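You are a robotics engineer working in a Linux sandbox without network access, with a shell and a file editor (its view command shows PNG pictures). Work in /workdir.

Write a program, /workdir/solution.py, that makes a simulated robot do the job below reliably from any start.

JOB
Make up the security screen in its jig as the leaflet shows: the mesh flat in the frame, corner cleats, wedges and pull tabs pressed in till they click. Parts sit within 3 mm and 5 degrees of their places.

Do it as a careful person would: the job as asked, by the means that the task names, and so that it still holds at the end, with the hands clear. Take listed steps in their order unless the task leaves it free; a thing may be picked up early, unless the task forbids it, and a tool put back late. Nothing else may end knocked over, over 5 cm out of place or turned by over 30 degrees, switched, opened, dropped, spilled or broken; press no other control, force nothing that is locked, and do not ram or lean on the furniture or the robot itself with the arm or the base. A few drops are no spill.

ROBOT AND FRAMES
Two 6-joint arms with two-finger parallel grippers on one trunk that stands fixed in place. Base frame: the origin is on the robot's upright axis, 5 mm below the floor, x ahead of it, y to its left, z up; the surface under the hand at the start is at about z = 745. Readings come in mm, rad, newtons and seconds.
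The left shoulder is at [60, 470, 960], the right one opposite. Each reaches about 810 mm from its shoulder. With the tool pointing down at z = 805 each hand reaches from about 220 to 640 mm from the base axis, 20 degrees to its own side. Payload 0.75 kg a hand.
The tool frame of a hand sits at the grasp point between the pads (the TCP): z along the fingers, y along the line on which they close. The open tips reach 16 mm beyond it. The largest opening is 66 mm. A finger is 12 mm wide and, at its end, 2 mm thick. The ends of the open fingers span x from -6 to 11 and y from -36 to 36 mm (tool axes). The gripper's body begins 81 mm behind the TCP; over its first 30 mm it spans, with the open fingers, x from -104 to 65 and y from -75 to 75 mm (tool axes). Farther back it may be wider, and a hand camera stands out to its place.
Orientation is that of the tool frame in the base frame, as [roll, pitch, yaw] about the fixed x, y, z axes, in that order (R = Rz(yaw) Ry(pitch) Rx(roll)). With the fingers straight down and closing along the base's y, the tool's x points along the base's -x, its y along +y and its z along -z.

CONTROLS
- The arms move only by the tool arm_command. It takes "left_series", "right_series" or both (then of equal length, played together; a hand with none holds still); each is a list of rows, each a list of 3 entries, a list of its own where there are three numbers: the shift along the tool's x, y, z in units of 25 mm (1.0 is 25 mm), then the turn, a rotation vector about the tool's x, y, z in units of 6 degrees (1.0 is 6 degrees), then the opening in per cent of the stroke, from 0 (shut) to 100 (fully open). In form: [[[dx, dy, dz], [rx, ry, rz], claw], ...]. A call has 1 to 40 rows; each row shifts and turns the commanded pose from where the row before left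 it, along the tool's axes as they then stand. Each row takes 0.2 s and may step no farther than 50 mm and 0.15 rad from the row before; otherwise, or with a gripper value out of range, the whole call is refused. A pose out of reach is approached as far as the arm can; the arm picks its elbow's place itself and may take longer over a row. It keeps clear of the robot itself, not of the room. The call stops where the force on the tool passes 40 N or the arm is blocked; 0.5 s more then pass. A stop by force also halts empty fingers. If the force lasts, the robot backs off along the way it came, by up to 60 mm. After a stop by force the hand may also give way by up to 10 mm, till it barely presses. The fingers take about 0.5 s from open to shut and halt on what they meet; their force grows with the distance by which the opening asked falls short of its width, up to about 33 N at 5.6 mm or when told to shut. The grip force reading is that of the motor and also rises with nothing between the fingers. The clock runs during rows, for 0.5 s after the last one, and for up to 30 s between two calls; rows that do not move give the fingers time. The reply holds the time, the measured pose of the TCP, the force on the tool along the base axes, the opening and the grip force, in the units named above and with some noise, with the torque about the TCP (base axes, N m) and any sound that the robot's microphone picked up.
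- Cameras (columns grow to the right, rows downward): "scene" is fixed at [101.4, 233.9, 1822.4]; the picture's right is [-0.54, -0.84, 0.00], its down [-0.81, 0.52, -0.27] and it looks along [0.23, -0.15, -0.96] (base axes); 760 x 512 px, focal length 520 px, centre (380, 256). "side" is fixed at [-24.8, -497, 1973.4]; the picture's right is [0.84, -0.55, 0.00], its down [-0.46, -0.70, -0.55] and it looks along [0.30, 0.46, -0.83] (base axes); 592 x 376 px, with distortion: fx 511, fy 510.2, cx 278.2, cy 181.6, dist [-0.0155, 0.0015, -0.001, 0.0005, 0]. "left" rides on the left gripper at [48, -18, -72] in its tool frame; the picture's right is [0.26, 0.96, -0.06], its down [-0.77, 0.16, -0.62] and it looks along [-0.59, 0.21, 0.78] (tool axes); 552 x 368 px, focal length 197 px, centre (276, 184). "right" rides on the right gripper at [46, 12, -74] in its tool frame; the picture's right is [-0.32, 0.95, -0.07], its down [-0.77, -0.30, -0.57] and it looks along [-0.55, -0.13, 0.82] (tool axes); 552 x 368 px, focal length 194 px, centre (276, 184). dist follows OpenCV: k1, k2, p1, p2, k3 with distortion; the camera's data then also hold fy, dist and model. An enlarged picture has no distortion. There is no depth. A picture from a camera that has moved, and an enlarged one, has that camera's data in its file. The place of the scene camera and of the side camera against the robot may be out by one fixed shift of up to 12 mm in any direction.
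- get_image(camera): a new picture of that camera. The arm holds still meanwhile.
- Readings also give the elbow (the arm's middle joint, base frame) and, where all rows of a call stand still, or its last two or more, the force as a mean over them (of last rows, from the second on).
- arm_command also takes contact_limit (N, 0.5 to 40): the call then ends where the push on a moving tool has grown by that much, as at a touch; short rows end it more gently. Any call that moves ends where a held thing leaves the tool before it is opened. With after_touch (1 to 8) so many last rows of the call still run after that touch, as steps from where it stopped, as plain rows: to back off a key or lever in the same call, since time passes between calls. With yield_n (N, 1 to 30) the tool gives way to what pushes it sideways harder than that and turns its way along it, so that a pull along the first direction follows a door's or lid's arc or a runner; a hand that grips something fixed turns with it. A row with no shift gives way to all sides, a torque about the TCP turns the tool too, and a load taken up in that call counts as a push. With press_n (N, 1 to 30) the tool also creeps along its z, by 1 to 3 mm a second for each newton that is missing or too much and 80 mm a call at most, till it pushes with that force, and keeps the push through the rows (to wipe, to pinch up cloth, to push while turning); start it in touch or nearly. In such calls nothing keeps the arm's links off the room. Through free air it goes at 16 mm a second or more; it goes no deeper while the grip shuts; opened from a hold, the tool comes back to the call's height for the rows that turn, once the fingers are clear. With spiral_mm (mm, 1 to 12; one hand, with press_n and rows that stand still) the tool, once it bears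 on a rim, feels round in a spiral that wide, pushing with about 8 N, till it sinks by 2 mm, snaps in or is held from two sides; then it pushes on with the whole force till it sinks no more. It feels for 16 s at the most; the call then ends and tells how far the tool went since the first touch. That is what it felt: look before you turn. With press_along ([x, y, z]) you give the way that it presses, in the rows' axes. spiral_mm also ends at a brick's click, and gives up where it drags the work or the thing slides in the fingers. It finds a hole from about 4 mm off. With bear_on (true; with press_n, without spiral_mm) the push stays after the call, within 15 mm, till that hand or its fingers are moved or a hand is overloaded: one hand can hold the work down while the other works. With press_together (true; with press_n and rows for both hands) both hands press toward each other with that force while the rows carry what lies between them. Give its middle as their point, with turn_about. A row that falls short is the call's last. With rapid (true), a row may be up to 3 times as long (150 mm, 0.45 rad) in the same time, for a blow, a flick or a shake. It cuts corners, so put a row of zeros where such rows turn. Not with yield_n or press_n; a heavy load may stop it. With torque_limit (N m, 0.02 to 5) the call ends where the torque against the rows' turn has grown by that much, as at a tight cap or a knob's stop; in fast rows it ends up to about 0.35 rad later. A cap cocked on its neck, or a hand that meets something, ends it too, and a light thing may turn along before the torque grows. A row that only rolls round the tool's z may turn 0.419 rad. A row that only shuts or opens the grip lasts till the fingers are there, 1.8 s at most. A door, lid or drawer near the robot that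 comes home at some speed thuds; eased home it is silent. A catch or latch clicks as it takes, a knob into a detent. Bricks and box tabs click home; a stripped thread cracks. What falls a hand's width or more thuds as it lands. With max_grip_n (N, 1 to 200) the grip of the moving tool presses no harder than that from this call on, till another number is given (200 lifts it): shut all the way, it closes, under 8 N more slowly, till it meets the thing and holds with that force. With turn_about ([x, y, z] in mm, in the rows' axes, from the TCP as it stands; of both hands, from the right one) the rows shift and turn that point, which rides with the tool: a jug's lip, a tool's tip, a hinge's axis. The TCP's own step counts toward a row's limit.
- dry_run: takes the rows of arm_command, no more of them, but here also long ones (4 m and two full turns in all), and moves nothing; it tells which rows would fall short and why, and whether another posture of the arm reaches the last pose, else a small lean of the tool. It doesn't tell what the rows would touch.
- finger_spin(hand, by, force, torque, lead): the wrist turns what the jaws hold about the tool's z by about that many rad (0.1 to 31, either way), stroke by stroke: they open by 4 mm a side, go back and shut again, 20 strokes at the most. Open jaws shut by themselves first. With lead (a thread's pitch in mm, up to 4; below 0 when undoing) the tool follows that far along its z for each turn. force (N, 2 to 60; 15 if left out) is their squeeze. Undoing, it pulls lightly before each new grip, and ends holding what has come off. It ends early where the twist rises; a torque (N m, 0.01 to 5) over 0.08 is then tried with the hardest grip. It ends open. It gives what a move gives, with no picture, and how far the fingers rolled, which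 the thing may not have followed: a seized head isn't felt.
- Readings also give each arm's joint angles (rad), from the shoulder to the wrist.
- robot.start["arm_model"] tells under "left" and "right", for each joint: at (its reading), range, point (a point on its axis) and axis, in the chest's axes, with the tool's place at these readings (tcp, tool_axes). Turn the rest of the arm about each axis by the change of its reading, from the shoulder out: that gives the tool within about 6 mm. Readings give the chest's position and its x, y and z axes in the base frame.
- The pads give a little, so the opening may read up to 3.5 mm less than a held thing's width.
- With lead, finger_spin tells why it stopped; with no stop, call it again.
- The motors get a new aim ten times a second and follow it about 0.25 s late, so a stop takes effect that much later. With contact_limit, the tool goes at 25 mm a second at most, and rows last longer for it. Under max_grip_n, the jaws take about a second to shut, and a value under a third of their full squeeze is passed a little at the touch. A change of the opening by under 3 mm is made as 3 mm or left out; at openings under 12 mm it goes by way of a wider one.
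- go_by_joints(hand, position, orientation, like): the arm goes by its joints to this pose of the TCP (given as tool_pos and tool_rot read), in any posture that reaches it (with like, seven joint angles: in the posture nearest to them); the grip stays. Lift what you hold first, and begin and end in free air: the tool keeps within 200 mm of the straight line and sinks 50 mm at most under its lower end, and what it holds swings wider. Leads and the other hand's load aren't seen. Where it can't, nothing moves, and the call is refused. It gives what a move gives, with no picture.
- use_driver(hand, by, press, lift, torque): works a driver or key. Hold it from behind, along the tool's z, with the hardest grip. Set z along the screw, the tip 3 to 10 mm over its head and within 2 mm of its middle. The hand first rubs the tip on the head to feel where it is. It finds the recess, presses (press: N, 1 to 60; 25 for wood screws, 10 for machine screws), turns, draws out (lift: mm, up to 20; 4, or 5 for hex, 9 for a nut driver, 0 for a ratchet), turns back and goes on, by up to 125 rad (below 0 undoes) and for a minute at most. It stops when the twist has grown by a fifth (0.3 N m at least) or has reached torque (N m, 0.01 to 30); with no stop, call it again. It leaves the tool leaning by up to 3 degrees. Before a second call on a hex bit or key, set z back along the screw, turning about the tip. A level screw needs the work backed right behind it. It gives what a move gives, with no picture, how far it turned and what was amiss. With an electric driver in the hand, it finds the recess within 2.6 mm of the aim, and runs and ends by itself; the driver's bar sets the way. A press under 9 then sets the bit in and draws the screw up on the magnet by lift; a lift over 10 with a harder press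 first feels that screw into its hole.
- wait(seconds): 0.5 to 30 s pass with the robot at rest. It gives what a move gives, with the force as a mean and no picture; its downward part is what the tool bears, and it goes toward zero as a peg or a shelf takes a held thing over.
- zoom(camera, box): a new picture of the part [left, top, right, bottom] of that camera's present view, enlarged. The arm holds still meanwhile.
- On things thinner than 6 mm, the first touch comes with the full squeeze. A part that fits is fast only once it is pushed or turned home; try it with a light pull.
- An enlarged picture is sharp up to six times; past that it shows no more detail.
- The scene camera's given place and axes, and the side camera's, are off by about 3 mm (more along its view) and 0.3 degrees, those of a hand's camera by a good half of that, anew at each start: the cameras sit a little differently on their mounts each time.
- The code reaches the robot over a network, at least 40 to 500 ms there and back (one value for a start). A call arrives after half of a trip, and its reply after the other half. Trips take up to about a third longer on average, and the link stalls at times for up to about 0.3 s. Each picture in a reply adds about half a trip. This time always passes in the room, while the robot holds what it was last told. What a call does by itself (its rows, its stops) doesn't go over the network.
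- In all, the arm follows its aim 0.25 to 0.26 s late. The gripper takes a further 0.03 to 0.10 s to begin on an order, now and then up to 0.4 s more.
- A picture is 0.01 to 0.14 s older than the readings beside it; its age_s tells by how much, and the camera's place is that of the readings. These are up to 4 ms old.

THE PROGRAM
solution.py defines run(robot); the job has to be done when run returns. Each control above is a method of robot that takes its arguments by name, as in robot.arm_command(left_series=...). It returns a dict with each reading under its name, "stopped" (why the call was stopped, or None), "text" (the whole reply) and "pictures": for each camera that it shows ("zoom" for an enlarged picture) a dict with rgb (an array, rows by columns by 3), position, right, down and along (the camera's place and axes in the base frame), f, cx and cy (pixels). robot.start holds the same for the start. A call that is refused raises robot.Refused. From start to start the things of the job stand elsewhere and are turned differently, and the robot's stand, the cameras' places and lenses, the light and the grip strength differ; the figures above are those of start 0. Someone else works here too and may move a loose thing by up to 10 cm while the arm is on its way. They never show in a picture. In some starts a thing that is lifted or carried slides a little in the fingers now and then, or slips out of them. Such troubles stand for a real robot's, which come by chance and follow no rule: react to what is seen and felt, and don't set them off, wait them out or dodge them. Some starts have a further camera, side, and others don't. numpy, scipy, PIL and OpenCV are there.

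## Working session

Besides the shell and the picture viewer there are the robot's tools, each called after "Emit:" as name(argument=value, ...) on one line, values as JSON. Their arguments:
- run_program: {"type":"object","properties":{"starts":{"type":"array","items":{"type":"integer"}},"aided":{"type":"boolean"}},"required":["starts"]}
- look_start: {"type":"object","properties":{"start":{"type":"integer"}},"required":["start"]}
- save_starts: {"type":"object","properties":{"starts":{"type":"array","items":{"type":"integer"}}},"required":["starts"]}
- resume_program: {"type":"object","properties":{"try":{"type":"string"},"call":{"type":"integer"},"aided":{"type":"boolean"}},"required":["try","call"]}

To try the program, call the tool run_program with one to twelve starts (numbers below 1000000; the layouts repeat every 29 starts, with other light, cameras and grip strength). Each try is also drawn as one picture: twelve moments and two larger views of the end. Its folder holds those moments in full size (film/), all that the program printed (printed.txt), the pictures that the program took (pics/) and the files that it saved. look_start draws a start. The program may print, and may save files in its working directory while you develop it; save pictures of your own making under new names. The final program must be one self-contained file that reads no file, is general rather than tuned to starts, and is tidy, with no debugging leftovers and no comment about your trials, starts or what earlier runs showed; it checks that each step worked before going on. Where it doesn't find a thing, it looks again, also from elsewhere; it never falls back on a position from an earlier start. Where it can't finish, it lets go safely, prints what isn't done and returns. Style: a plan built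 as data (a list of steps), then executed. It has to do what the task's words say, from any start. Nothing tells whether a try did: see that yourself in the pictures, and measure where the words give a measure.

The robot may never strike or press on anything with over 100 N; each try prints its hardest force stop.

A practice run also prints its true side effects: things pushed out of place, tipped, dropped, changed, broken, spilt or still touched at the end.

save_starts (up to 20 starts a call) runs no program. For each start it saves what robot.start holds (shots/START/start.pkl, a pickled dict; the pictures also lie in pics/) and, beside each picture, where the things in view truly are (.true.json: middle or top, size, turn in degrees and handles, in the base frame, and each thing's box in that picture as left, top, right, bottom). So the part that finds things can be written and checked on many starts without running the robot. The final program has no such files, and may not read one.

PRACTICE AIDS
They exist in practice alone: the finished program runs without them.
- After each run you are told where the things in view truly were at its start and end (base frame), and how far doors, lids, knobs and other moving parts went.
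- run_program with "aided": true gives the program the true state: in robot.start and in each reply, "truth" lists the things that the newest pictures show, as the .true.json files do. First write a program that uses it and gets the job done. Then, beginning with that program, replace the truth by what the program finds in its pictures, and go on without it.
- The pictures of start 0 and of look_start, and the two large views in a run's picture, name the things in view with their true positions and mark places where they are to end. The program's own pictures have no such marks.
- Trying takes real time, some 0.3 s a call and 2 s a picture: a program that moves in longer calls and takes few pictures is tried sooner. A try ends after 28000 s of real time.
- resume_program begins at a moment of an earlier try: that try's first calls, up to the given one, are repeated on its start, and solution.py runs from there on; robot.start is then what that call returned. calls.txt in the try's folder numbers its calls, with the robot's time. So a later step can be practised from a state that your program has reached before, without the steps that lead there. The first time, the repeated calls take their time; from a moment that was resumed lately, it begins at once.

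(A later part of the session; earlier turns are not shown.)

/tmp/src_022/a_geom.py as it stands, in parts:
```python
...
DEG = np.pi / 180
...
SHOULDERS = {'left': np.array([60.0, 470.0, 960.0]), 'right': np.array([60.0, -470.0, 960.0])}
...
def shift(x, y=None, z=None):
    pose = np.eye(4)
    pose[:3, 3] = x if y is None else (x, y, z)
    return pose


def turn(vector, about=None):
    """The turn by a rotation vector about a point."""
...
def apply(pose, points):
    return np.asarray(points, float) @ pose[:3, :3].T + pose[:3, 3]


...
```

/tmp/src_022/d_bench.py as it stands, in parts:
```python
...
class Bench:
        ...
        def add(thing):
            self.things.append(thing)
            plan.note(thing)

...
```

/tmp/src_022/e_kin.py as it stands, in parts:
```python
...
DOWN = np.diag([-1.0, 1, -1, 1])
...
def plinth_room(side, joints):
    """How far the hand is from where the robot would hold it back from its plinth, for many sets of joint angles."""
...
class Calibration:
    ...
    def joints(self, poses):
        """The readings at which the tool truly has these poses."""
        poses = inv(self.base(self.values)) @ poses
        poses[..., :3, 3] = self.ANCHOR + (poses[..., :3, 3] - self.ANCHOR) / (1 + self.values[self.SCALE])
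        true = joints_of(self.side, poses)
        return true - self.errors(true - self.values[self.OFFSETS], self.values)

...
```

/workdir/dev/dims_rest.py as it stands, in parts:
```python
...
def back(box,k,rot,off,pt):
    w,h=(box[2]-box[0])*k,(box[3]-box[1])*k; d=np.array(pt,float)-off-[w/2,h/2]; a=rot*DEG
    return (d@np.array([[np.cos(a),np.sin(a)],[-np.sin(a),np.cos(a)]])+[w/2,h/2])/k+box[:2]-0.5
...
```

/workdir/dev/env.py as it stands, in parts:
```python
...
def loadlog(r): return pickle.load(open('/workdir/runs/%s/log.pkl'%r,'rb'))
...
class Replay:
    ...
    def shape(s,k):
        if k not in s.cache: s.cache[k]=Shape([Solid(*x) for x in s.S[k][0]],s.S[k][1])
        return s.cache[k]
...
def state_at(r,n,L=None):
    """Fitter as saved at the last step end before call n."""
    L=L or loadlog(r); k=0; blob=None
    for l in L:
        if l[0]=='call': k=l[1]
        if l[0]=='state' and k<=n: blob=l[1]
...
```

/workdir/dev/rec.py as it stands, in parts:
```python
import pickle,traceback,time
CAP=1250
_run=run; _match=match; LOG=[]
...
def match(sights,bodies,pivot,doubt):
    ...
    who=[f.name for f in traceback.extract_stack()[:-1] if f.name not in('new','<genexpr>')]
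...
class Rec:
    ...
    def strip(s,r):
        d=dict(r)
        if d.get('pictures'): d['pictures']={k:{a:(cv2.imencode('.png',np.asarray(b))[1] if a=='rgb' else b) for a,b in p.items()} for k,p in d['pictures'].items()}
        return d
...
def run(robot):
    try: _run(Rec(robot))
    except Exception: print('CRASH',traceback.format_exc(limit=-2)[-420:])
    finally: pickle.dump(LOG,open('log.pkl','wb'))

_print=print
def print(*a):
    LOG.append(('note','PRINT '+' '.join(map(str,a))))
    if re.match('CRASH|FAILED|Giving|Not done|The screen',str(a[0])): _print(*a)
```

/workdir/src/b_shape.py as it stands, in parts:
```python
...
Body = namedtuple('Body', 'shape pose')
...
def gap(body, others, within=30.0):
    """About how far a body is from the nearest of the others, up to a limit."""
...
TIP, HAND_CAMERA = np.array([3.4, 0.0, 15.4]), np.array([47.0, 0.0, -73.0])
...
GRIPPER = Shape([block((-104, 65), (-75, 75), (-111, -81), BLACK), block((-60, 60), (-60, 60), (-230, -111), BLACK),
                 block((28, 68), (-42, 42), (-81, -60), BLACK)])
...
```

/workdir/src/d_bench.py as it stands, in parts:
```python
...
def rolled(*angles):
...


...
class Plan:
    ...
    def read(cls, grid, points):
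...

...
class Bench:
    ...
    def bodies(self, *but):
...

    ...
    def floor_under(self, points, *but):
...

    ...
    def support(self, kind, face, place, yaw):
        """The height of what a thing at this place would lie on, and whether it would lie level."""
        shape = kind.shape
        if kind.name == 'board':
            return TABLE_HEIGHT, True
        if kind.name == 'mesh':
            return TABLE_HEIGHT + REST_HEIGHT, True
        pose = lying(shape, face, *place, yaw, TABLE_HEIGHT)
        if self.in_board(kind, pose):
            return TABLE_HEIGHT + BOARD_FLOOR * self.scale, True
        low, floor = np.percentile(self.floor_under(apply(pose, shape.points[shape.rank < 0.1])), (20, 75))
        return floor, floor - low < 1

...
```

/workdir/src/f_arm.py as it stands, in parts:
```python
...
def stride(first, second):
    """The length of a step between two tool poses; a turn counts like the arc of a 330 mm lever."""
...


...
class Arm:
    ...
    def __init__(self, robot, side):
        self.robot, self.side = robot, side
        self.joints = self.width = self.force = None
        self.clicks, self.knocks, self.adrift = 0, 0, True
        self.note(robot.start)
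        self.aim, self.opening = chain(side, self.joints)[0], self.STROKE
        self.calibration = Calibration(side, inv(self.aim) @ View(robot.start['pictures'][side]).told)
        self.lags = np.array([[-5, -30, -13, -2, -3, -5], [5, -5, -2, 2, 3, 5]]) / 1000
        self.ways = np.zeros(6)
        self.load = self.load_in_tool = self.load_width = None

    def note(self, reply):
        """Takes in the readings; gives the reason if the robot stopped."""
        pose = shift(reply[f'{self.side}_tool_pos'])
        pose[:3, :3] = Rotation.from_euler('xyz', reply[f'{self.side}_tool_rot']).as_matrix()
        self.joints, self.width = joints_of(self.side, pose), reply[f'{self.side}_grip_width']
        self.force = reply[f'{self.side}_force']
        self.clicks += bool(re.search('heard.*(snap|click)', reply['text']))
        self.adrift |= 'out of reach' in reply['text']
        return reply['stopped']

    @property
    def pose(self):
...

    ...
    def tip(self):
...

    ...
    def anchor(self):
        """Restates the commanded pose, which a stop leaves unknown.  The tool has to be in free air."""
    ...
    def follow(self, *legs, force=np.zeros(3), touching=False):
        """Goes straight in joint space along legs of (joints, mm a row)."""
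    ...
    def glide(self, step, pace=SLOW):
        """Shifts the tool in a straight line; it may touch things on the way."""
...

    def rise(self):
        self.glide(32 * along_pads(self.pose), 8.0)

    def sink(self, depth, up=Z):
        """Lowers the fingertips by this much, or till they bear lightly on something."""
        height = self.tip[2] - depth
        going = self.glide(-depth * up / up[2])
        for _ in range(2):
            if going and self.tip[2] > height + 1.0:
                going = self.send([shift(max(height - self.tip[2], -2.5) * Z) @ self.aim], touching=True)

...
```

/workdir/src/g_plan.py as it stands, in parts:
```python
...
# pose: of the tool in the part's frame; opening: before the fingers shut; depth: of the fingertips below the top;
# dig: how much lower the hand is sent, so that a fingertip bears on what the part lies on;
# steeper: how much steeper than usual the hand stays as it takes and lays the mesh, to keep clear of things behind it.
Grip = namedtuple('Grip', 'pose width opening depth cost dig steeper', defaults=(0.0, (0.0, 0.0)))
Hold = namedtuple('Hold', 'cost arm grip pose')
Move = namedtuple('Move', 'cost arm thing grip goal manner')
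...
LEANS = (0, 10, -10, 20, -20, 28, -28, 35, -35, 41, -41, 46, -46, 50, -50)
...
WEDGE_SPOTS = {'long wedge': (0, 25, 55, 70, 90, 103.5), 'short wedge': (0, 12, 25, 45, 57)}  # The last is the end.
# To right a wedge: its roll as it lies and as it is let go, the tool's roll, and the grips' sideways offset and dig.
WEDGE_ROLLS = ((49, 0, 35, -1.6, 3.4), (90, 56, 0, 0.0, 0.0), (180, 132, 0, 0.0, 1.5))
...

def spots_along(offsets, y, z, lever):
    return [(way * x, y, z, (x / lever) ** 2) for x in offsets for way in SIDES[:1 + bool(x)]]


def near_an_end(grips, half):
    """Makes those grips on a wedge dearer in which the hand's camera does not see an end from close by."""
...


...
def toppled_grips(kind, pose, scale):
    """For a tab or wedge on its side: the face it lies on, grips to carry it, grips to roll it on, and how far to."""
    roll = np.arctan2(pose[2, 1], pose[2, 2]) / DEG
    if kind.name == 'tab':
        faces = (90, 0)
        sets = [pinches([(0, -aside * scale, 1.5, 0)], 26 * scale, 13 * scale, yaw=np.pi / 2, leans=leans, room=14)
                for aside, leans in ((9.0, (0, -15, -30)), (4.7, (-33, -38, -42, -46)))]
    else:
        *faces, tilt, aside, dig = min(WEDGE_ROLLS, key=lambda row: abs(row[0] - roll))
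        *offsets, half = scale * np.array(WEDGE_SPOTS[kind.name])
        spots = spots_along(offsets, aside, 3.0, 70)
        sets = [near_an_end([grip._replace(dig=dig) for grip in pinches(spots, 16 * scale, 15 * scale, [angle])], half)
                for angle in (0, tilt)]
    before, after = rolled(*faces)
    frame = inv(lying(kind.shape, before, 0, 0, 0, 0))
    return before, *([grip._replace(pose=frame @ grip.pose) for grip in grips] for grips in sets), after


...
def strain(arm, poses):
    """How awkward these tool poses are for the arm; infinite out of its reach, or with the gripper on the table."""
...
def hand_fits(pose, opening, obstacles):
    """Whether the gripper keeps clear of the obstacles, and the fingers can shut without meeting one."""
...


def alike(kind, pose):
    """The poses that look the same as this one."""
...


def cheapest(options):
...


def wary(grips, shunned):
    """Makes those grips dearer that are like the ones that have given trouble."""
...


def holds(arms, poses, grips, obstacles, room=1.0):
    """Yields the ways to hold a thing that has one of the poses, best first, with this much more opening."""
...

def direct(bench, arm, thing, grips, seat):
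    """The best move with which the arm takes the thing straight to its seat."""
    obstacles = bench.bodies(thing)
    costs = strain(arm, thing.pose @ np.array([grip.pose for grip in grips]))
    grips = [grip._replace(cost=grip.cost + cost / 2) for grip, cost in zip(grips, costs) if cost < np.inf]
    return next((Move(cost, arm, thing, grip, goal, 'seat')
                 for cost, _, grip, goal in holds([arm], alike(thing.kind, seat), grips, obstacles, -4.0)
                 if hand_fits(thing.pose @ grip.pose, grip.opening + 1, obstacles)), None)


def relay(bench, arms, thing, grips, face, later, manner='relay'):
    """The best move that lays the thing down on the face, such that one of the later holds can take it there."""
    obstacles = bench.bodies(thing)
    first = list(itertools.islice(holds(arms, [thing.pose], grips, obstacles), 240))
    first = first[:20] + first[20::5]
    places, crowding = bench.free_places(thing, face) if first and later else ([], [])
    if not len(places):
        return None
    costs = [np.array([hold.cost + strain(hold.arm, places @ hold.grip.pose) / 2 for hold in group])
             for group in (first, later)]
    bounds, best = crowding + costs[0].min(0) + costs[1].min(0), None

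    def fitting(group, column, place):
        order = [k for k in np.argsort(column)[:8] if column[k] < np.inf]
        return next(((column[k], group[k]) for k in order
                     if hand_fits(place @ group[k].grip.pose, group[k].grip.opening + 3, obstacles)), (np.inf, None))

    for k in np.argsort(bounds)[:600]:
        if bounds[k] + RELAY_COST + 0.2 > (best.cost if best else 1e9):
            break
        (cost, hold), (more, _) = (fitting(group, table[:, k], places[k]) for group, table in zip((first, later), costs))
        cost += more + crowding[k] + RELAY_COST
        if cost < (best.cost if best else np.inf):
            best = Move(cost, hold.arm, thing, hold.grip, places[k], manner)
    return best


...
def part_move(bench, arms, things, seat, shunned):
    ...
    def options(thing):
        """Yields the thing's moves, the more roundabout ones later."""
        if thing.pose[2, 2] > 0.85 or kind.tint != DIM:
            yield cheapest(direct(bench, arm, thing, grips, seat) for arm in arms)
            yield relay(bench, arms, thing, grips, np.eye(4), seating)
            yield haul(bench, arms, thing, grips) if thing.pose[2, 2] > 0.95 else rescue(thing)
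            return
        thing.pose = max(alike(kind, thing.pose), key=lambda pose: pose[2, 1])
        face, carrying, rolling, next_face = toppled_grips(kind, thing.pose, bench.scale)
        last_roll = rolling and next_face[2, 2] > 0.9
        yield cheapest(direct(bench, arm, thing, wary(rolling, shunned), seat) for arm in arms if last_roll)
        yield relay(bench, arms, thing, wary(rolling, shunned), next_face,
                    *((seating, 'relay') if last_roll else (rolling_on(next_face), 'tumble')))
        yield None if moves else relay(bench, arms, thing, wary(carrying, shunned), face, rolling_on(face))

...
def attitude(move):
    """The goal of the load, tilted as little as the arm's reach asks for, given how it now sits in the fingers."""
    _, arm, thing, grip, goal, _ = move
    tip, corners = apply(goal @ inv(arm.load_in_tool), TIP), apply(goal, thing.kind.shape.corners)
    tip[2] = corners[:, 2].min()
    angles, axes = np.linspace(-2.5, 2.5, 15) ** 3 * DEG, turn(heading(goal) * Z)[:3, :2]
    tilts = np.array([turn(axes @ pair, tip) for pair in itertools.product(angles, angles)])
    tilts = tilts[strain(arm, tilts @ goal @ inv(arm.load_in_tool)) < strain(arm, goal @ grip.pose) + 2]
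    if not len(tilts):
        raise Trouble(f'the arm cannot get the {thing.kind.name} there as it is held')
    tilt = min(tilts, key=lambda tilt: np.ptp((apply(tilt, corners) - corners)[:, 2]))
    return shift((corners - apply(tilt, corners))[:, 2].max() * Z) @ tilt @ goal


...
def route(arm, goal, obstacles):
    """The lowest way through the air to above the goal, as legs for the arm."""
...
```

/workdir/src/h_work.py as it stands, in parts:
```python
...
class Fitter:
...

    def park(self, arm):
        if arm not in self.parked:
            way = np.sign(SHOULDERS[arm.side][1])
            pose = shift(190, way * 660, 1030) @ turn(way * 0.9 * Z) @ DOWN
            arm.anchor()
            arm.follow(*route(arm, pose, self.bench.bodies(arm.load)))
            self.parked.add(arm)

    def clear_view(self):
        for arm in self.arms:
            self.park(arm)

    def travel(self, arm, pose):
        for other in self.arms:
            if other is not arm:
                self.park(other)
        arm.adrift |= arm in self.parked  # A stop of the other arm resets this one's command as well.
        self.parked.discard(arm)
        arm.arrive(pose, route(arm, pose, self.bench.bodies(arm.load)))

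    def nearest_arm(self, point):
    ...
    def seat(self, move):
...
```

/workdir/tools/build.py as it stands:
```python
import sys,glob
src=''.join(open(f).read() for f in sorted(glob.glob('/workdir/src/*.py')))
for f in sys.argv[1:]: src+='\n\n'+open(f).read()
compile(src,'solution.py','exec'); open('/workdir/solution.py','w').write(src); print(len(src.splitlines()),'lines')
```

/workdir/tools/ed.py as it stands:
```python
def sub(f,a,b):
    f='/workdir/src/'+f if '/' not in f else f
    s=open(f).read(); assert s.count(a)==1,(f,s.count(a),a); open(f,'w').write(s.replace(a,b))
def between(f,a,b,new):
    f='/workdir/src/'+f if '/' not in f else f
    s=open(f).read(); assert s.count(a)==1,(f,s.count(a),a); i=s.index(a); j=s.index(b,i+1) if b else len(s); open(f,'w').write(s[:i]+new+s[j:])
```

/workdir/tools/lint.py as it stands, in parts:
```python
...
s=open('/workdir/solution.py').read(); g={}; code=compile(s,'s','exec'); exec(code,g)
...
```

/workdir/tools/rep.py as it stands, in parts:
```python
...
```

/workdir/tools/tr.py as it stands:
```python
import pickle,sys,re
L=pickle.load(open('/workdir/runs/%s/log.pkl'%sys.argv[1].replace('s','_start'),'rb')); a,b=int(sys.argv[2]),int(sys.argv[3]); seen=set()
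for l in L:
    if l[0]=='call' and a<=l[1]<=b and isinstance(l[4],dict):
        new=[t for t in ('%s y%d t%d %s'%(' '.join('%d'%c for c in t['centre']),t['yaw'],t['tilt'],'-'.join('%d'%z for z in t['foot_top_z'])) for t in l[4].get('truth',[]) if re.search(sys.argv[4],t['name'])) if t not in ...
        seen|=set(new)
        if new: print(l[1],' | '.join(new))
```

```bash
cd /workdir && python3 tools/show.py 024_start71 617 620 c | cut -c1-330; cat src/e_kin.py; python3 - <<'E'
exec(open('/workdir/dev/env.py').read())
L=loadlog('024_start71'); f=state_at('024_start71',600,L); a=[a for a in f.arms if a.side=='right'][0]
for l in L:
    if l[0]=='call' and l[1] in(613,615,617,618): a.note(l[4]); print(l[1],a.joints,a.tip,a.pose[:3,2],a.pose[:3,0],plinth_room('right',a.joints[None]),l[4]['right_elbow'],gap(Body(GRIPPER,a.pose),[f.bench.fixtures['trunk 0']]))
E
```

```text
617 arm_command None ["right hand out of reach, approached as far as the arm can: row 2 (row 2: the arm would meet the robot's body; short by 6.0 mm and 0.0 rad)"]
617 glide.glide.follow r 4 1136.5 [303.1, 70.9, 767.8] F [1.7, 10.6, -5.0] w 27.2
619 arm_command None ["right hand out of reach, approached as far as the arm can: row 1 (row 1: the arm would meet the robot's body; short by 6.0 mm and 0.0 rad)"]
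619 clear_view.park.follow r 40 1138.4 [302.6, 68.8, 769.6] F [2.2, 9.0, -5.2] w 27.2
# ---------------------------------------------------------------- kinematics

UPPER_ARM, CRANK, FOREARM, HAND = 305.85, 0.196, 300.0, 199.75
JOINT_LOW = np.array([-2.9, -1.7, 0.25, -2.9, 0.2, -2.9])
JOINT_HIGH = np.array([2.9, 1.168, 2.64, 2.9, 2.09, 2.9])
DOWN = np.diag([-1.0, 1, -1, 1])
PLINTH_CORNER = (160, 590, 819)
HAND_BALLS = np.array([(x, side * y, z, radius) for side in SIDES
                       for x, y, z, radius in ((4, 35, -86, 62), (-103, 19, -117, 35), (1, 38, -41, 49))])


def chain(side, joints):
    """The tool pose, and the twist about the tool's origin that each joint makes."""
    pose, origins, axes = shift(SHOULDERS[side]), [], []
    angles = joints + np.array([0, CRANK, -CRANK, 0, 0, 0])
    for angle, axis, length in zip(angles, (Z, Y, Y, Z, Y, Z), (0, UPPER_ARM, FOREARM, 0, 0, HAND)):
        origins.append(pose[:3, 3])
        axes.append(pose[:3, :3] @ axis)
        pose = pose @ turn(angle * axis) @ shift(length * Z)
    return pose, np.c_[np.cross(axes, pose[:3, 3] - origins), axes].T


def joints_of(side, poses):
    """The joint angles for one or many tool poses; the elbow is straight where they are out of reach."""
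    wrist = poses[..., :3, 3] - HAND * poses[..., :3, 2] - SHOULDERS[side]
    x, y, z = np.moveaxis(wrist, -1, 0)
    cosine = (x * x + y * y + z * z - UPPER_ARM ** 2 - FOREARM ** 2) / (2 * UPPER_ARM * FOREARM)
    waist, bend = np.arctan2(y, x), np.arccos(np.clip(cosine, -1, 1))
    lean = np.arctan2(np.hypot(x, y), z) - np.arctan2(FOREARM * np.sin(bend), UPPER_ARM + FOREARM * np.cos(bend))
    forearm = Rotation.from_euler('ZY', np.stack([waist, lean + bend], -1)).as_matrix()
    hand = np.swapaxes(forearm, -1, -2) @ poses[..., :3, :3]
    return np.stack([waist, lean - CRANK, bend + CRANK, np.arctan2(hand[..., 1, 2], hand[..., 0, 2]),
                     np.arccos(np.clip(hand[..., 2, 2], -1, 1)), np.arctan2(hand[..., 2, 1], -hand[..., 2, 0])], -1)


def plinth_room(side, joints):
    """How far the hand is from where the robot would hold it back from its plinth, for many sets of joint angles."""
    waist, shoulder, elbow = joints.T[:3]
    upper, fore = (Rotation.from_euler('ZY', np.c_[waist, shoulder + bend]) for bend in (CRANK, elbow))
    wrist = SHOULDERS[side] + upper.apply(UPPER_ARM * Z) + fore.apply(FOREARM * Z)
    hand = fore.as_matrix() @ Rotation.from_euler('ZYZ', joints[:, 3:]).as_matrix()
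    centres = wrist[:, None] + (HAND_BALLS[:, :3] + HAND * Z) @ hand.transpose(0, 2, 1)
    return (np.linalg.norm(np.maximum(np.abs(centres) - PLINTH_CORNER, 0), axis=2) - HAND_BALLS[:, 3]).min(1)


class Calibration:
    """Where the tool and its camera truly are for given joint readings; it learns from each picture."""
    OFFSETS, SAG, BASE, SCALE, CAMERA = slice(0, 6), slice(6, 10), slice(10, 16), 16, slice(17, 23)
    DOUBTS = np.r_[0.012, 0.012, 0.012, 0.04, 0.04, 0.05, 0.005, 0.005, 0.012, 0.005,
                   [8.0] * 3, [0.005] * 3, 0.006, [1.6] * 3, [0.003] * 3]
    ANCHOR = np.array([480.0, 0.0, 760.0])

    def __init__(self, side, mount):
        self.side, self.mount = side, mount
        self.values, self.covariance = np.zeros_like(self.DOUBTS), np.diag(self.DOUBTS ** 2)
        self.last_place = self.ANCHOR

    def errors(self, joints, values):
        """True joint angles less their readings."""
        _, shoulder, elbow, roll, pitch, _ = np.moveaxis(joints, -1, 0)
        fore = np.sin(shoulder + elbow)
        loads = (np.sin(shoulder + CRANK), fore, -fore * np.sin(roll) * np.sin(pitch),
                 fore * np.cos(roll) * np.cos(pitch) + np.cos(shoulder + elbow) * np.sin(pitch))
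        errors = np.zeros_like(joints) + values[self.OFFSETS]
        errors[..., 1:5] += np.stack(loads, -1) * values[self.SAG]
        return errors

    def base(self, values):
        return twisted(np.eye(4), values[self.BASE], self.ANCHOR)

    def in_world(self, pose, values):
        return self.base(values) @ shift((pose[:3, 3] - self.ANCHOR) * values[self.SCALE]) @ pose

    def tool(self, joints):
        return self.in_world(chain(self.side, joints + self.errors(joints, self.values))[0], self.values)

    def camera_in_tool(self, values):
        return twisted(self.mount, values[self.CAMERA])

    def camera(self, joints, values):
        tool = chain(self.side, joints + self.errors(joints, values))[0]
        return self.in_world(tool @ self.camera_in_tool(values), values)

    def joints(self, poses):
        """The readings at which the tool truly has these poses."""
        poses = inv(self.base(self.values)) @ poses
        poses[..., :3, 3] = self.ANCHOR + (poses[..., :3, 3] - self.ANCHOR) / (1 + self.values[self.SCALE])
        true = joints_of(self.side, poses)
        return true - self.errors(true - self.values[self.OFFSETS], self.values)

    def rates(self, camera, pivot):
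        """The twist of a camera pose, given as a function of the values, for a change of each value."""
        pose, steps = camera(self.values), np.diag(self.DOUBTS * 0.01)
        return np.array([twist_between(pose, camera(self.values + step), pivot) / step.sum() for step in steps]).T

    def wander(self, place):
        """The scene camera's map is not quite true to scale, so it holds less well far from the last look."""
        self.covariance[self.BASE, self.BASE] += doubt_of(0.003 * np.linalg.norm(place - self.last_place), 0)
        self.last_place = place

    def learn(self, view, camera, pivot, landmarks, others, play=doubt_of(0.25, 0.08), least=0.45):
        """Corrects the values and the view's pose by where the landmarks show, given the play that they have.

        The match that is returned holds the motion that remains for the landmarks; it is None if they don't show.
        """
        rates = self.rates(camera, pivot)
        doubt = 2 * rates @ self.covariance @ rates.T + play + doubt_of(0.7, 0.25)
        before = view.pose = camera(self.values)
        found = match([(view, others)], landmarks, pivot, doubt)
        if found.share < least or found.count < 15:
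            return None
        seen = -twist_between(np.eye(4), found.motion, pivot)
        damping = np.linalg.inv(np.eye(6) + 0.2 * found.information @ play) * 0.2
        pull = damping @ (found.information + np.linalg.inv(doubt)) @ seen
        self.covariance = np.linalg.inv(np.linalg.inv(self.covariance) + rates.T @ damping @ found.information @ rates)
        self.values = self.values + self.covariance @ rates.T @ pull
        view.pose = camera(self.values)
        return found._replace(motion=view.pose @ inv(before) @ found.motion)


613 [ 1.35  1.06  1.07 -1.01  0.97  0.23] [355.67  75.77 750.83] [ 0.73  0.1  -0.68] [ 0.15 -0.99  0.01] [17.61] [123.1, -186.0, 1054.8] 22.91941900018591
615 [ 1.38  1.03  1.13 -1.04  0.97  0.3 ] [341.06  68.62 751.59] [ 0.74  0.09 -0.67] [ 0.14 -0.99  0.01] [2.54] [114.8, -186.9, 1063.1] 15.243785603438766
617 [ 1.39  1.01  1.16 -1.03  1.    0.31] [333.24  64.02 755.99] [ 0.74  0.08 -0.67] [ 0.12 -0.99  0.02] [-5.49] [111.0, -189.1, 1069.1] 13.239622974663007
618 [ 1.39  1.01  1.16 -1.03  0.99  0.32] [333.03  63.83 755.47] [ 0.74  0.08 -0.67] [ 0.12 -0.99  0.02] [-5.67] [111.0, -189.1, 1069.1] 13.062104829852387
```

```bash
cd /workdir && awk '$3>=400 && $3<=505' runs/024_start70/notes.txt | grep -v "press 6" | cut -c1-150 | head -24; python3 tools/rep.py 'examine|refind|watch_load' 024s70:415-450 | tail -1
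```

```text
70 s8 400 watch_sheet [-0.4 -0.4  1.3 -0.  -0.  -0.4] [1.2 1.3]
70 s9 400 STEP 9 far long wedge
70 s9 401 survey lw1.6[ 448 -281  759] lw1.8[ 604 -133  749]/49
70 s9 413 watch_load TRUE d[  5 -11  -7] tilt 5 vs 7
70 s9 413 pick w 15.7 in hand [ 1.7  0.3 -0.1  7.3 -1.4 -0.5]
70 s9 414 ! seat the long wedge slipped out of the fingers
70 s9 414 PRINT far long wedge: the long wedge slipped out of the fingers
70 s9 437 survey lw1.4[ 429 -154  750] lw1.5[ 607 -132  750]
70 s9 449 watch_load TRUE d[ -2 -11  -4] tilt 71 vs 20
70 s9 449 pick w 14.5 in hand [  4.9   0.8   6.1 -14.5   0.3  -0.6]
70 s9 451 watch_load TRUE d[  6 -14  -3] tilt 75 vs 15
70 s9 457 watch_load TRUE d[ 5 -9 -3] tilt 74 vs 15
70 s9 462 watch_load TRUE d[ 5 -9 -2] tilt 74 vs 15
70 s9 465 watch_load TRUE d[ 5 -9 -2] tilt 74 vs 16
70 s9 468 lower [  2.3  -0.1   6.8 -16.1  -0.3  -0.1]
70 s9 471 watch_load TRUE d[  4 -10  -2] tilt 73 vs 16
70 s9 477 press 30.0 False
70 s9 478 watch_load TRUE d[  4 -10  -2] tilt 74 vs 16
70 s9 481 watch_load TRUE d[ 6 -9 -2] tilt 80 vs 9
70 s9 485 watch_load TRUE d[ 6 -9 -2] tilt 80 vs 10
70 s9 489 watch_load TRUE d[  6 -10  -2] tilt 80 vs 10
70 s9 492 lower [  1.4  -1.3   6.2 -10.6  -0.5   0.1]
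70 s9 495 watch_load TRUE d[ 5 -9 -2] tilt 80 vs 11
70 s9 501 press 30.0 False
```

View /tmp/a.png

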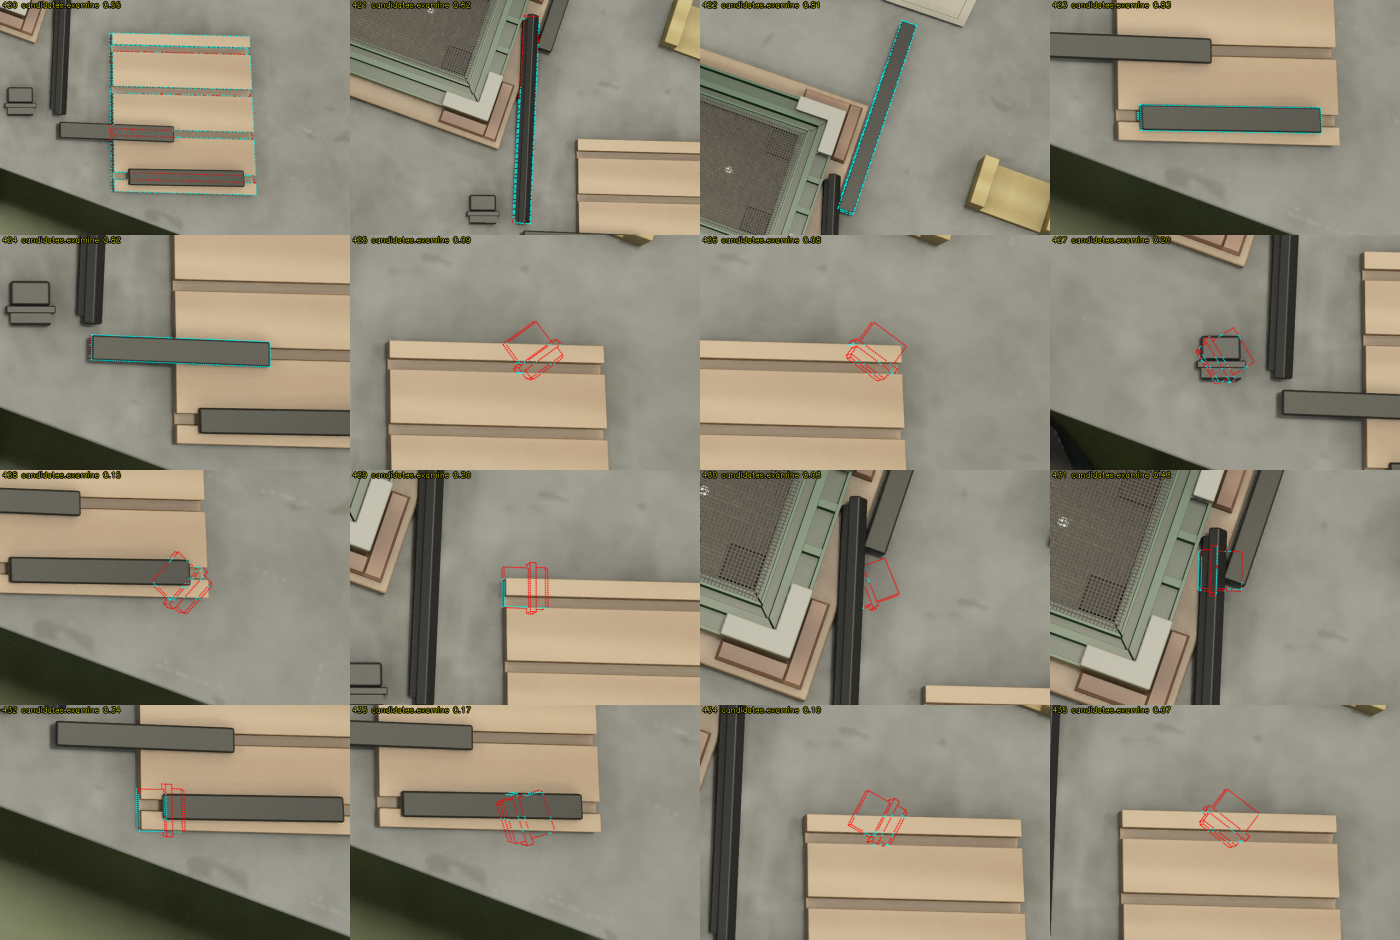

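```bash
cd /workdir && grep -h -B4 "! \(seat\|relay\|spread\).*slipped" runs/024*/notes.txt | grep "pick\|slipped\|lower" | cut -c1-110; python3 - <<'E'
exec(open('tools/ed.py').read())
sub('g_plan.py','''# dig: how much lower the hand is sent, so that a fingertip bears on what the part lies on;
''','''# dig: how much lower the hand is sent, so that a fingertip bears on what the part lies on; square: the pose unrolled;
''')
sub('g_plan.py',"""'pose width opening depth cost dig steeper', defaults=(0.0, (0.0, 0.0)))""","""'pose width opening depth cost dig square steeper', defaults=(0.0, None, (0.0, 0.0)))""")
between('g_plan.py','# To right a wedge','def spots_along','''# To right a wedge: its roll as it lies and as it is let go, the tool's roll, and the grip's place, width, room and dig.
WEDGE_ROLLS = ((49, 0, 35, (-1.6, 3.0), 16, 11, 3.4), (90, 58, 0, (-3.5, 11.3), 8, 7, 1.0), (180, 135, 0, (0, 8.3), 6, 7, 1.0))


def pinches(spots, width, depth, rolls=(0,), yaw=0.0, leans=LEANS, room=11.0, spare=0.0, dig=0.0):
    """Grips across a part; a spot is the point between the fingertips, at their least height, with its cost."""
    grips = []
    for (*spot, cost), lean, flip in itertools.product(spots, leans, (0, np.pi)):
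        poses = [shift(spot + (max(width / 2 * np.sin(abs(roll) * DEG), spare) + 5 * np.sin(abs(lean) * DEG)) * Z)
                 @ turn(yaw * Z) @ turn(roll * DEG * X) @ turn(lean * DEG * Y) @ turn(flip * Z) @ DOWN @ shift(-TIP)
                 for roll in rolls]
        camera_low = max(0, -poses[0][2, 0])
        cost += (lean / 45) ** 2 + 2 * camera_low ** 2
        grips += [Grip(pose, width, width + room, depth, cost + abs(roll) / 6, dig, poses[0])
                  for pose, roll in zip(poses, rolls)]
    return grips


''')
between('g_plan.py','        *faces, tilt, aside, dig = min','    before, after = rolled(*faces)','''        *faces, tilt, place, width, room, dig = min(WEDGE_ROLLS, key=lambda row: abs(row[0] - roll))
        *offsets, half = scale * np.array(WEDGE_SPOTS[kind.name])
        spots = spots_along(offsets, *np.multiply(place, scale), 70 if width > 8 else 35)
        sets = [pinches(spots, width * scale, 18 - place[1], [angle], room=room, dig=dig) for angle in (0, tilt)]
        sets = [near_an_end(grips, half) if tilt else grips for grips in sets]
''')
between('g_plan.py','def direct(','def relay(','''def direct(bench, arm, thing, grips, seat):
    """The best move with which the arm takes the thing straight to its seat.

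    A part turns flat to the pads anyway, so it is taken square if that can be done, and only tilted at its seat.
    """
    obstacles = bench.bodies(thing)
    takes = np.array([(grip.square, grip.pose) for grip in grips])
    costs = strain(arm, thing.pose @ takes.reshape(-1, 4, 4)).reshape(-1, 2) / 2 + (0, 0.7)
    grips = [grip._replace(cost=grip.cost + pair.min(), square=poses[pair.argmin()])
             for grip, poses, pair in zip(grips, takes, costs) if pair.min() < np.inf]
    return next((Move(cost, arm, thing, grip._replace(pose=grip.square), goal, 'seat')
                 for cost, _, grip, goal in holds([arm], alike(thing.kind, seat), grips, obstacles, -4.0)
                 if hand_fits(thing.pose @ grip.square, grip.opening + 1, obstacles)), None)


''')
sub('g_plan.py','''    bounds, best = crowding + costs[0].min(0)''','''    if manner == 'tumble':
        costs[0] += [strain(hold.arm, places @ shift((0, 42, 20) @ face[:3, :3]) @ hold.grip.pose) / 2 for hold in first]
    bounds, best = crowding + costs[0].min(0)''')
sub('g_plan.py',"< strain(arm, goal @ grip.pose) + 2]","< min(strain(arm, goal @ grip.pose), 2.5) + 2]")
sub('d_bench.py','''        low, floor = np.percentile(self.floor_under(apply(pose, shape.points[shape.rank < 0.1])), (20, 75))
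        return floor, floor - low < 1''','''        low, floor, high = np.percentile(self.floor_under(apply(pose, shape.points[shape.rank < 0.1])), (20, 75, 92))
        return floor, high - low < 1''')
sub('f_arm.py',"if going and self.tip[2] > height + 1.0:","if going and self.tip[2] > height + 1.0 and self.force[2] < 9:")
sub('f_arm.py','''    def rise(self):''','''    def stand_off(self):
        """Gets the hand away from the robot's plinth, where most moves would be held back."""
        for step in ((12, 0, 3), (15, 0, 12), (20, 0, 20)):
            if plinth_room(self.side, self.joints[None])[0] < 1 or self.hemmed:
                self.glide(np.array(step))

    def rise(self):''')
sub('f_arm.py','''        self.adrift |= 'out of reach' in reply['text']
''','''        self.adrift |= 'out of reach' in reply['text']
        self.hemmed = "the robot's body" in reply['text']
''')
sub('f_arm.py',"self.joints = self.width = self.force = None","self.joints = self.width = self.force = self.hemmed = None")
between('h_work.py','    def park(','    def clear_view(','''    def park(self, arm):
        way = np.sign(SHOULDERS[arm.side][1])
        pose = shift(190, way * 660, 1030) @ turn(way * 0.9 * Z) @ DOWN
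        for _ in range(3 * (arm not in self.parked)):
            arm.stand_off()
            arm.anchor()
            arm.follow(*route(arm, pose, self.bench.bodies(arm.load)))
            if stride(arm.pose, pose) < 120:
                break
        self.parked.add(arm)

''')
sub('h_work.py','''        self.parked.discard(arm)
''','''        self.parked.discard(arm)
        arm.stand_off()
''')
E
python3 tools/lint.py; cat dev/drop.py
```

```text
61 s10 591 ! pick the long wedge slipped out of the fingers
61 s10 591 ! seat the long wedge slipped out of the fingers
62 s9 552 pick w 14.6 in hand [ 0.6  0.9 -2.6  6.8 -0.8  0.3]
62 s9 553 ! seat the long wedge slipped out of the fingers
65 s3 235 pick w 38.0 in hand [ 0.2  0.   0.8  0.2 -0.4 -0.3]
65 s3 236 ! relay the short bar slipped out of the fingers
66 s0 65 pick w 38.1 in hand [ 0.5  0.2  1.3 -3.7 -0.3  0.2]
66 s0 74 ! seat the long bar slipped out of the fingers
68 s8 424 ! spread the mesh slipped out of the fingers
68 s10 599 pick w 14.6 in hand [-0.7 -0.5  0.3  0.2  0.3 -0.5]
68 s10 600 ! seat the long wedge slipped out of the fingers
70 s9 413 pick w 15.7 in hand [ 1.7  0.3 -0.1  7.3 -1.4 -0.5]
70 s9 414 ! seat the long wedge slipped out of the fingers
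71 s9 481 pick w 15.5 in hand [-0.5  0.6 -2.1  6.8 -0.4 -0.1]
71 s9 482 ! seat the long wedge slipped out of the fingers
RNG=np.random.default_rng(); DROPS=Counter([RNG.choice(['long wedge','short wedge']),RNG.choice(['cleat','tab'])])
_pick=Fitter.pick; _send=Arm.send
def pick(f,move):
    t=move.thing; move.arm.fuse=None
    if DROPS[t.kind.name]>0 and not getattr(f,'dropped',None)==f.step.title and (t.pose[2,2]>.9 or t.kind.name=='tab'): move.arm.fuse=int(RNG.integers(3,32)); Arm.f=f
    _pick(f,move)
def send(a,aims,touching=False):
    if a.load and getattr(a,'fuse',None):
        if len(aims)>=a.fuse:
            n,a.fuse=a.fuse,None; _send(a,aims[:n],touching); t,a.load=a.load,None; DROPS[t.kind.name]-=1; a.f.dropped=a.f.step.title
            a.opening=a.width+12; _send(a,(aims+aims[-1:]*3)[n:n+3],touching); note('   DROP',a.tip); a.grip(0); raise Lost(t,'slipped out of the fingers')
        a.fuse-=len(aims)
    return _send(a,aims,touching)
Fitter.pick=pick; Arm.send=send
```

```bash
cd /workdir && python3 - <<'E'
exec(open('tools/ed.py').read())
sub('g_plan.py',"""    return before, *([grip._replace(pose=frame @ grip.pose) for grip in grips] for grips in sets), after""","""    sets = [[grip._replace(pose=frame @ grip.pose, square=frame @ grip.pose) for grip in grips] for grips in sets]
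    return before, *sets, after""")
import pickle
print("robot's body" in pickle.load(open('shots/0/start.pkl','rb'))['text'])
E
grep -h " s1[34] " runs/024_start{62,64,65,70,66,61}/notes.txt | grep "seat\|lower\|press 3\|touch\|STEP" | sed 's/ cost / /; s/ off.*click//' | awk '{k=$1" "$2; $1="";$2=""; if(k!=p) printf "\n%s:",k; p=k; if ($4!="STEP") printf "%s;",$0}' | sed 's/  */ /g; s/lower//g; s/press 3[0-9].0//g' | cut -c1-520; echo; python3 tools/tr.py 024s65 850 915 tab | cut -c1-80 | tail -22 | tr '\n' ';'
```

```text
False

62 s13: 945  [ 2.6 -1.4 7.2 -1.1 -0.3 0. ]; 960  [ 1.9 -0.3 1.2 -0.3 -0.2 -0.2]; 967  True; 969 seat left 0.5 at [ 0. -2.3 18.6] z [ 0. -57.] True;
62 s14: 1015  [ 0.1 -1.5 0. 5.9 -0.1 -0.1]; 1039  [ 0.2 0.2 0.7 0.2 -0. 0.1]; 1047  True; 1049 seat right 0.2 at [ 0. 0. 17.4] z [20. 0.] True;
64 s13: 905 ! seat the tab was missed by the fingers; 934 ! seat the tab was missed by the fingers; 972  [ 5.7 -5.6 15. 3.9 -0.8 -0. ]; 1003  [ 2.6 -2.6 1. 5.4 -0.6 0.1]; 1010  True; 1012 seat left 6.8 at [ 0. -2.6 20.4] z [ 0. -52.] True;
64 s14: 1028  [ 1.6 -0.5 -0.5 0.1 0.1 -0.2]; 1055  [ 0.9 -1.9 2.1 -0.7 -0.4 0.2]; 1061  True; 1063 seat left 1.5 at [ 0. -2.6 20.4] z [ 0. -52.] True;
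65 s13: 877  [ 2.4 2.1 3.7 -0.4 -0.1 0.2]; 886  False; 890 seat left 0.8 at [ 0. -2.9 20.3] z [ 0. -57.] False; 895 touch -2.2; 897  False; 909 touch 1.8; 915  [ 3.6 1.4 1.4 -0.3 0.2 0.5]; 975  [ 1.2 0.8 0.2 0.1 -0.3 0.1]; 994  [ 2.8 -1.2 0.7 -0.2 -0.2 -0.1]; 1001  True; 1003 seat left 1.6 at [ 0. -2.6 20.3] z [ 0. -52.] True;
65 s14: 1078  [ 0.9 -0.1 0.7 -0.5 0. 0. ]; 1098  [-3.5 -3.6 6.9 4.5 1.1 0.3]; 1108  [-1.7 -3.5 0.7 5.4 0.6 0. ]; 1115  True; 1117 seat right 0.5 at [ 0. -2.9 20.3] z [ 0. -57.] True;
70 s13: 1043  [ 2.5 -2.6 4.6 -1.3 -0.2 -0.2]; 1052  False; 1056 seat left 1.5 at [ 0. -2.3 19.6] z [ 0. -52.] False; 1060 touch -4.3; 1062  False; 1084  [-1.2 0.7 -1. -0.2 0.4 -0.2]; 1110  [-3.7 1.7 7.5 0.8 0.8 0.1]; 1118  True; 1120 seat left 0.1 at [ 0. 0. 17.4] z [-10. 0.] True;
70 s14: 1136  [ 0.2 0.1 -1.3 0.3 -0.3 -0.1]; 1154  [ 0.5 -0.1 -0.2 0.1 0.1 0. ]; 1171  [ 0.2 0. 0.5 -0.1 -0.1 0.1]; 1178  True; 1180 seat right 0.0 at [ 0. 0. 16.5] z [0. 0.] True;
66 s13: 1120  [ 2.3 -2.6 6. -1. -0.2 0.2]; 1124 seat left 1.8 at [ 0. -2.4 19.8] z [ 0. -52.] True;
66 s14: 1143  [-0.4 -1.8 -0.4 0.3 0. -0.1]; 1167  [ 0.6 -0.4 1.9 0.1 0.4 0.2]; 1173  True; 1175 seat right 0.5 at [ 0. 0. 19.1] z [-28. 0.] True;
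61 s13: 752  [ 0.7 0.2 1.4 -0.6 -0.2 0.1]; 759  True; 761 seat left 0.6 at [ 0. -2.2 18.3] z [ 0. -57.] True;
61 s14: 786  [ 0.2 -1.4 6.5 -0.6 -0.3 -0.1]; 790 seat right 1.1 at [ 0. -1.9 18.3] z [ 0. -52.] True;

870 559 90 793 y-3 t33 777-810;871 559 90 792 y-3 t33 775-809;872 561 90 796 y-2 t33 779-813;873 560 91 795 y-3 t33 778-812;875 562 93 778 y-2 t33 761-795;877 562 93 778 y-2 t34 761-795;878 562 92 778 y-2 t37 762-795;879 562 92 778 y-2 t38 762-795;882 562 91 778 y-2 t40 762-795;883 562 90 778 y-3 t49 763-794;884 562 90 778 y-3 t53 763-793;885 561 89 778 y-3 t60 764-792;886 558 94 774 y-4 t69 762-787;888 558 100 767 y-3 t53 752-781;896 558 101 766 y-3 t56 751-781;897 557 102 766 y-3 t58 752-780;910 555 102 766 y-2 t58 751-781;911 554 103 795 y-2 t58 781-810;912 374 8 773 y-39 t58 759-788;913 373 8 753 y-39 t58 739-768;914 374 7 753 y-39 t58 739-767;915 375 7 753 y-39 t58 739-767;
```

```bash
cd /workdir && python3 tools/tr.py 024s65 846 862 tab | cut -c1-80 | tr '\n' ';'; python3 tools/show.py 024_start65 850 862 ncm | grep -v "arrive\.\|look" | cut -c1-110; grep " s14 " runs/024_start70/notes.txt | grep "survey\|relay\|pick" | cut -c1-130; python3 tools/rep.py 'refind|watch_load' 024s65:846-864
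```

```text
846 502 171 747 y-153 t90 740-755 | 360 -74 747 y84 t90 740-755;855 507 166 748 y-152 t90 740-755;856 507 166 782 y-152 t90 775-789;858 559 90 807 y-2 t30 790-824;859 559 91 805 y-2 t30 789-822;860 558 90 788 y-2 t29 771-805;861 561 89 795 y-1 t29 778-812;862 560 89 791 y-2 t26 774-808;850    refind.learn 0.79/53 [-0.1 -0.1  0.2  1.3  0.5  0. ]
852    refind.learn 0.81/64 [ 0.  -0.1 -0.4  0.8  0.3 -0.1]
853 glide.glide.follow l 4 1685.4 [492.1, 179.6, 755.1] F [-5.1, 2.8, 3.8] w 42.2
854 new.pick.sink l 1 1686.5 [492.3, 179.5, 753.6] F [-5.6, 2.3, 3.2] w 42.2
855 new.pick.grip l 2 1688.1 [493.8, 178.9, 753.6] F [-4.4, 0.3, 3.6] w 26.6
856 glide.glide.follow l 4 1689.9 [493.5, 179.5, 788.1] F [5.5, -2.9, -3.9] w 26.6
857    watch_load.best_guess 0.29/22 [-0.6  0.8 -0.5  0.3  0.2  0.1]
857    watch_load.best_guess 0.51/40 [ 0.8 -1.7 -2.2 24.1 12.   0.6]
857    watch_load TRUE d[ 8 -5  3] tilt 90 vs 61
857    pick w 26.6 in hand [  0.   -1.1   2.7 -28.2   0.4  -0.3]
859    watch_load.best_guess 0.48/30 [-0.   0.1 -0.1 -0.   0.  -0. ]
859    watch_load.best_guess 0.57/32 [-0.1 -1.7 -1.8  0.   0.1 -0. ]
859    watch_load TRUE d[ 6  6 -4] tilt 30 vs 1
70 s14 1122 survey t1.4[ 325 -152  749]/90
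70 s14 1131 pick w 26.1 in hand [-0.4  0.2 -1.5 -0.1  0.4 -0.3]
70 s14 1138 relay right cost 4.7 at [ 0.  -5.4 19.6] z [  0. -90.] to [309.6  23.7 748.9]
70 s14 1149 pick w 26.1 in hand [-0.6  0.9 -1.7  0.3  0.9 -0.2]
70 s14 1156 relay left cost 2.7 at [ 0.  -2.7 19.6] z [  0. -57.] to [ 310.5 -110.1  756.7]
70 s14 1166 pick w 5.2 in hand [-0.7 -0.1 -0.2 -0.2  0.8  0.1]
```

View /tmp/a.png

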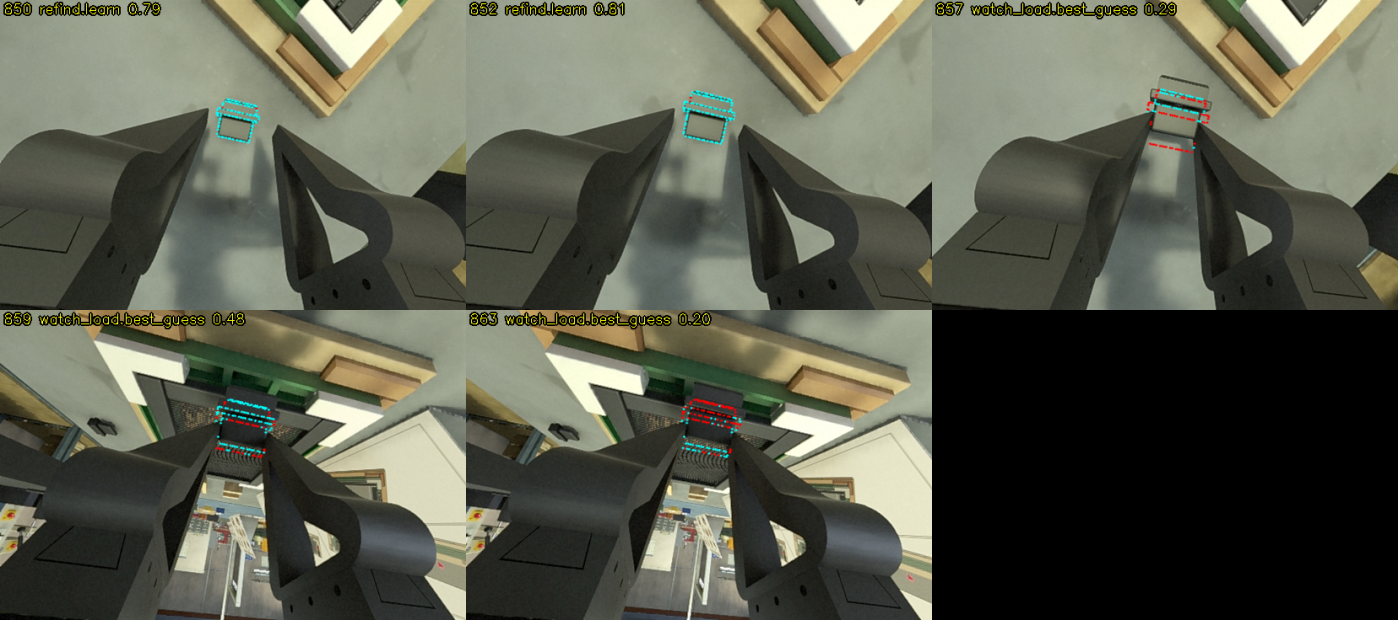

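```bash
cd /workdir && python3 - <<'E'
exec(open('tools/ed.py').read())
sub('g_plan.py',"(4.7, (-33, -38, -42, -46))","(6.5, (-33, -38, -42, -46))")
sub('g_plan.py',"""        yield cheapest(direct(bench, arm, thing, wary(rolling, shunned), seat) for arm in arms if last_roll)
""","""        at_once = last_roll and kind.name != 'tab'
        yield cheapest(direct(bench, arm, thing, wary(rolling, shunned), seat) for arm in arms if at_once)
""")
sub('dev/rec.py','CAP=1250','''CAP=1700
SIDE=open('side.bin','w+b')
class Lazy:
    def __init__(s,b): SIDE.seek(0,2); s.a,s.n=SIDE.tell(),len(b); SIDE.write(b.tobytes())
    def __reduce__(s): SIDE.seek(s.a); return np.frombuffer,(SIDE.read(s.n),'u1')''')
sub('dev/rec.py',"(cv2.imencode('.png',np.asarray(b))[1] if","(Lazy(cv2.imencode('.png',np.asarray(b))[1]) if")
sub('dev/rec.py',"    finally: pickle.dump(LOG,open('log.pkl','wb'))","""    finally:
        with open('log.pkl','wb') as fh: p=pickle.Pickler(fh); p.fast=True; p.dump(LOG)
        SIDE.truncate(0)""")
sub('dev/rec.py',"re.match('CRASH|FAILED|Giving|Not done|The screen'","re.match('CRASH|FAILED|Giving|Not done|The screen'")
E
rm -rf runs/01[0-9]_start*/pics runs/02[0-3]_start*/pics; python3 tools/lint.py; cat dev/t_plan.py | head -30; time python3 dev/t_plan.py 1 8 12 2>&1 | cut -c1-400 | tail -20
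```

```text
exec(open('/workdir/dev/env.py').read())
class R: pass
for i in map(int,sys.argv[1:]):
    b=loadbench(i); r=R(); r.start=pickle.load(open('/workdir/shots/%d/start.pkl'%i,'rb')); f=Fitter(r); f.bench=b; b.latest=Plan(View(r.start['pictures']['scene']),b.beyond_table); out=[]; t0=time.time()
    for st in PLAN:
        kind=st.kind; seat=b.jig@shift((b.scale-1)*st.place[:3,3])@st.place; T=[t for t in b.of_kind(kind) if not t.seated]; txt=''.join(w[0] for w in kind.split()).upper()+':'
        for hop in range(6):
            if not T: break
            mv=st.choose(b,f.arms,[t for t in T if b.on_jig(t.middle)] or T,seat,[])
            if not mv: txt+='XXX'; T[0].pose=seat; T[0].seated=True; break
            b.latest.contrast[cv2.dilate(np.uint8(Plan.area(corners_of(mv.thing.body))),np.ones((13,13)))>0]=0
            txt+=mv.arm.side[0]+{'haul':'~','tumble':'@','rescue':'!','relay':'^' if b.on_jig(Thing(mv.thing.kind,mv.goal,0).middle) else '_'}.get(mv.manner,'')+('%.0f'%mv.cost if mv.cost>2.5 and mv.manner in('seat','spread') else ''); mv.thing.pose=mv.goal
            if mv.manner in('seat','spread'): mv.thing.seated=True; break
            face=min(mv.thing.kind.faces,key=lambda face:np.linalg.norm((face-mv.goal)[2,:3]))
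            mv.thing.pose=lying(mv.thing.kind.shape,face,*mv.thing.middle[:2],heading(mv.goal),corners_of(mv.thing.body)[:,2].min())
        out.append(txt)
    print(i,' '.join(out),'%.0fs'%(time.time()-t0),flush=True)
1 LB:l4 LB:l3 SB:l SB:r~l^r C:l C:r C:l C:l M:r LW:r_l3 LW:r SW:r SW:r_l T:l_l T:l_l_r 17s
8 LB:l3 LB:l SB:l SB:l^r C:l C:l_r C:l C:l M:r LW:r_l LW:r SW:r SW:r@l6 T:r_l T:r^r 39s
12 LB:l LB:l SB:l SB:l^r C:l C:r C:l C:l M:r LW:r3 LW:r7 SW:r SW:r_l T:r^l T:r_r_r 17s
real	1m13.670s
user	1m12.452s
sys	0m1.204s
```

```bash
cd /workdir && python3 tools/build.py dev/dbg.py dev/rec.py && python3 -c "
import ast;ast.parse(open('solution.py').read())"
```

```text
2434 lines
```

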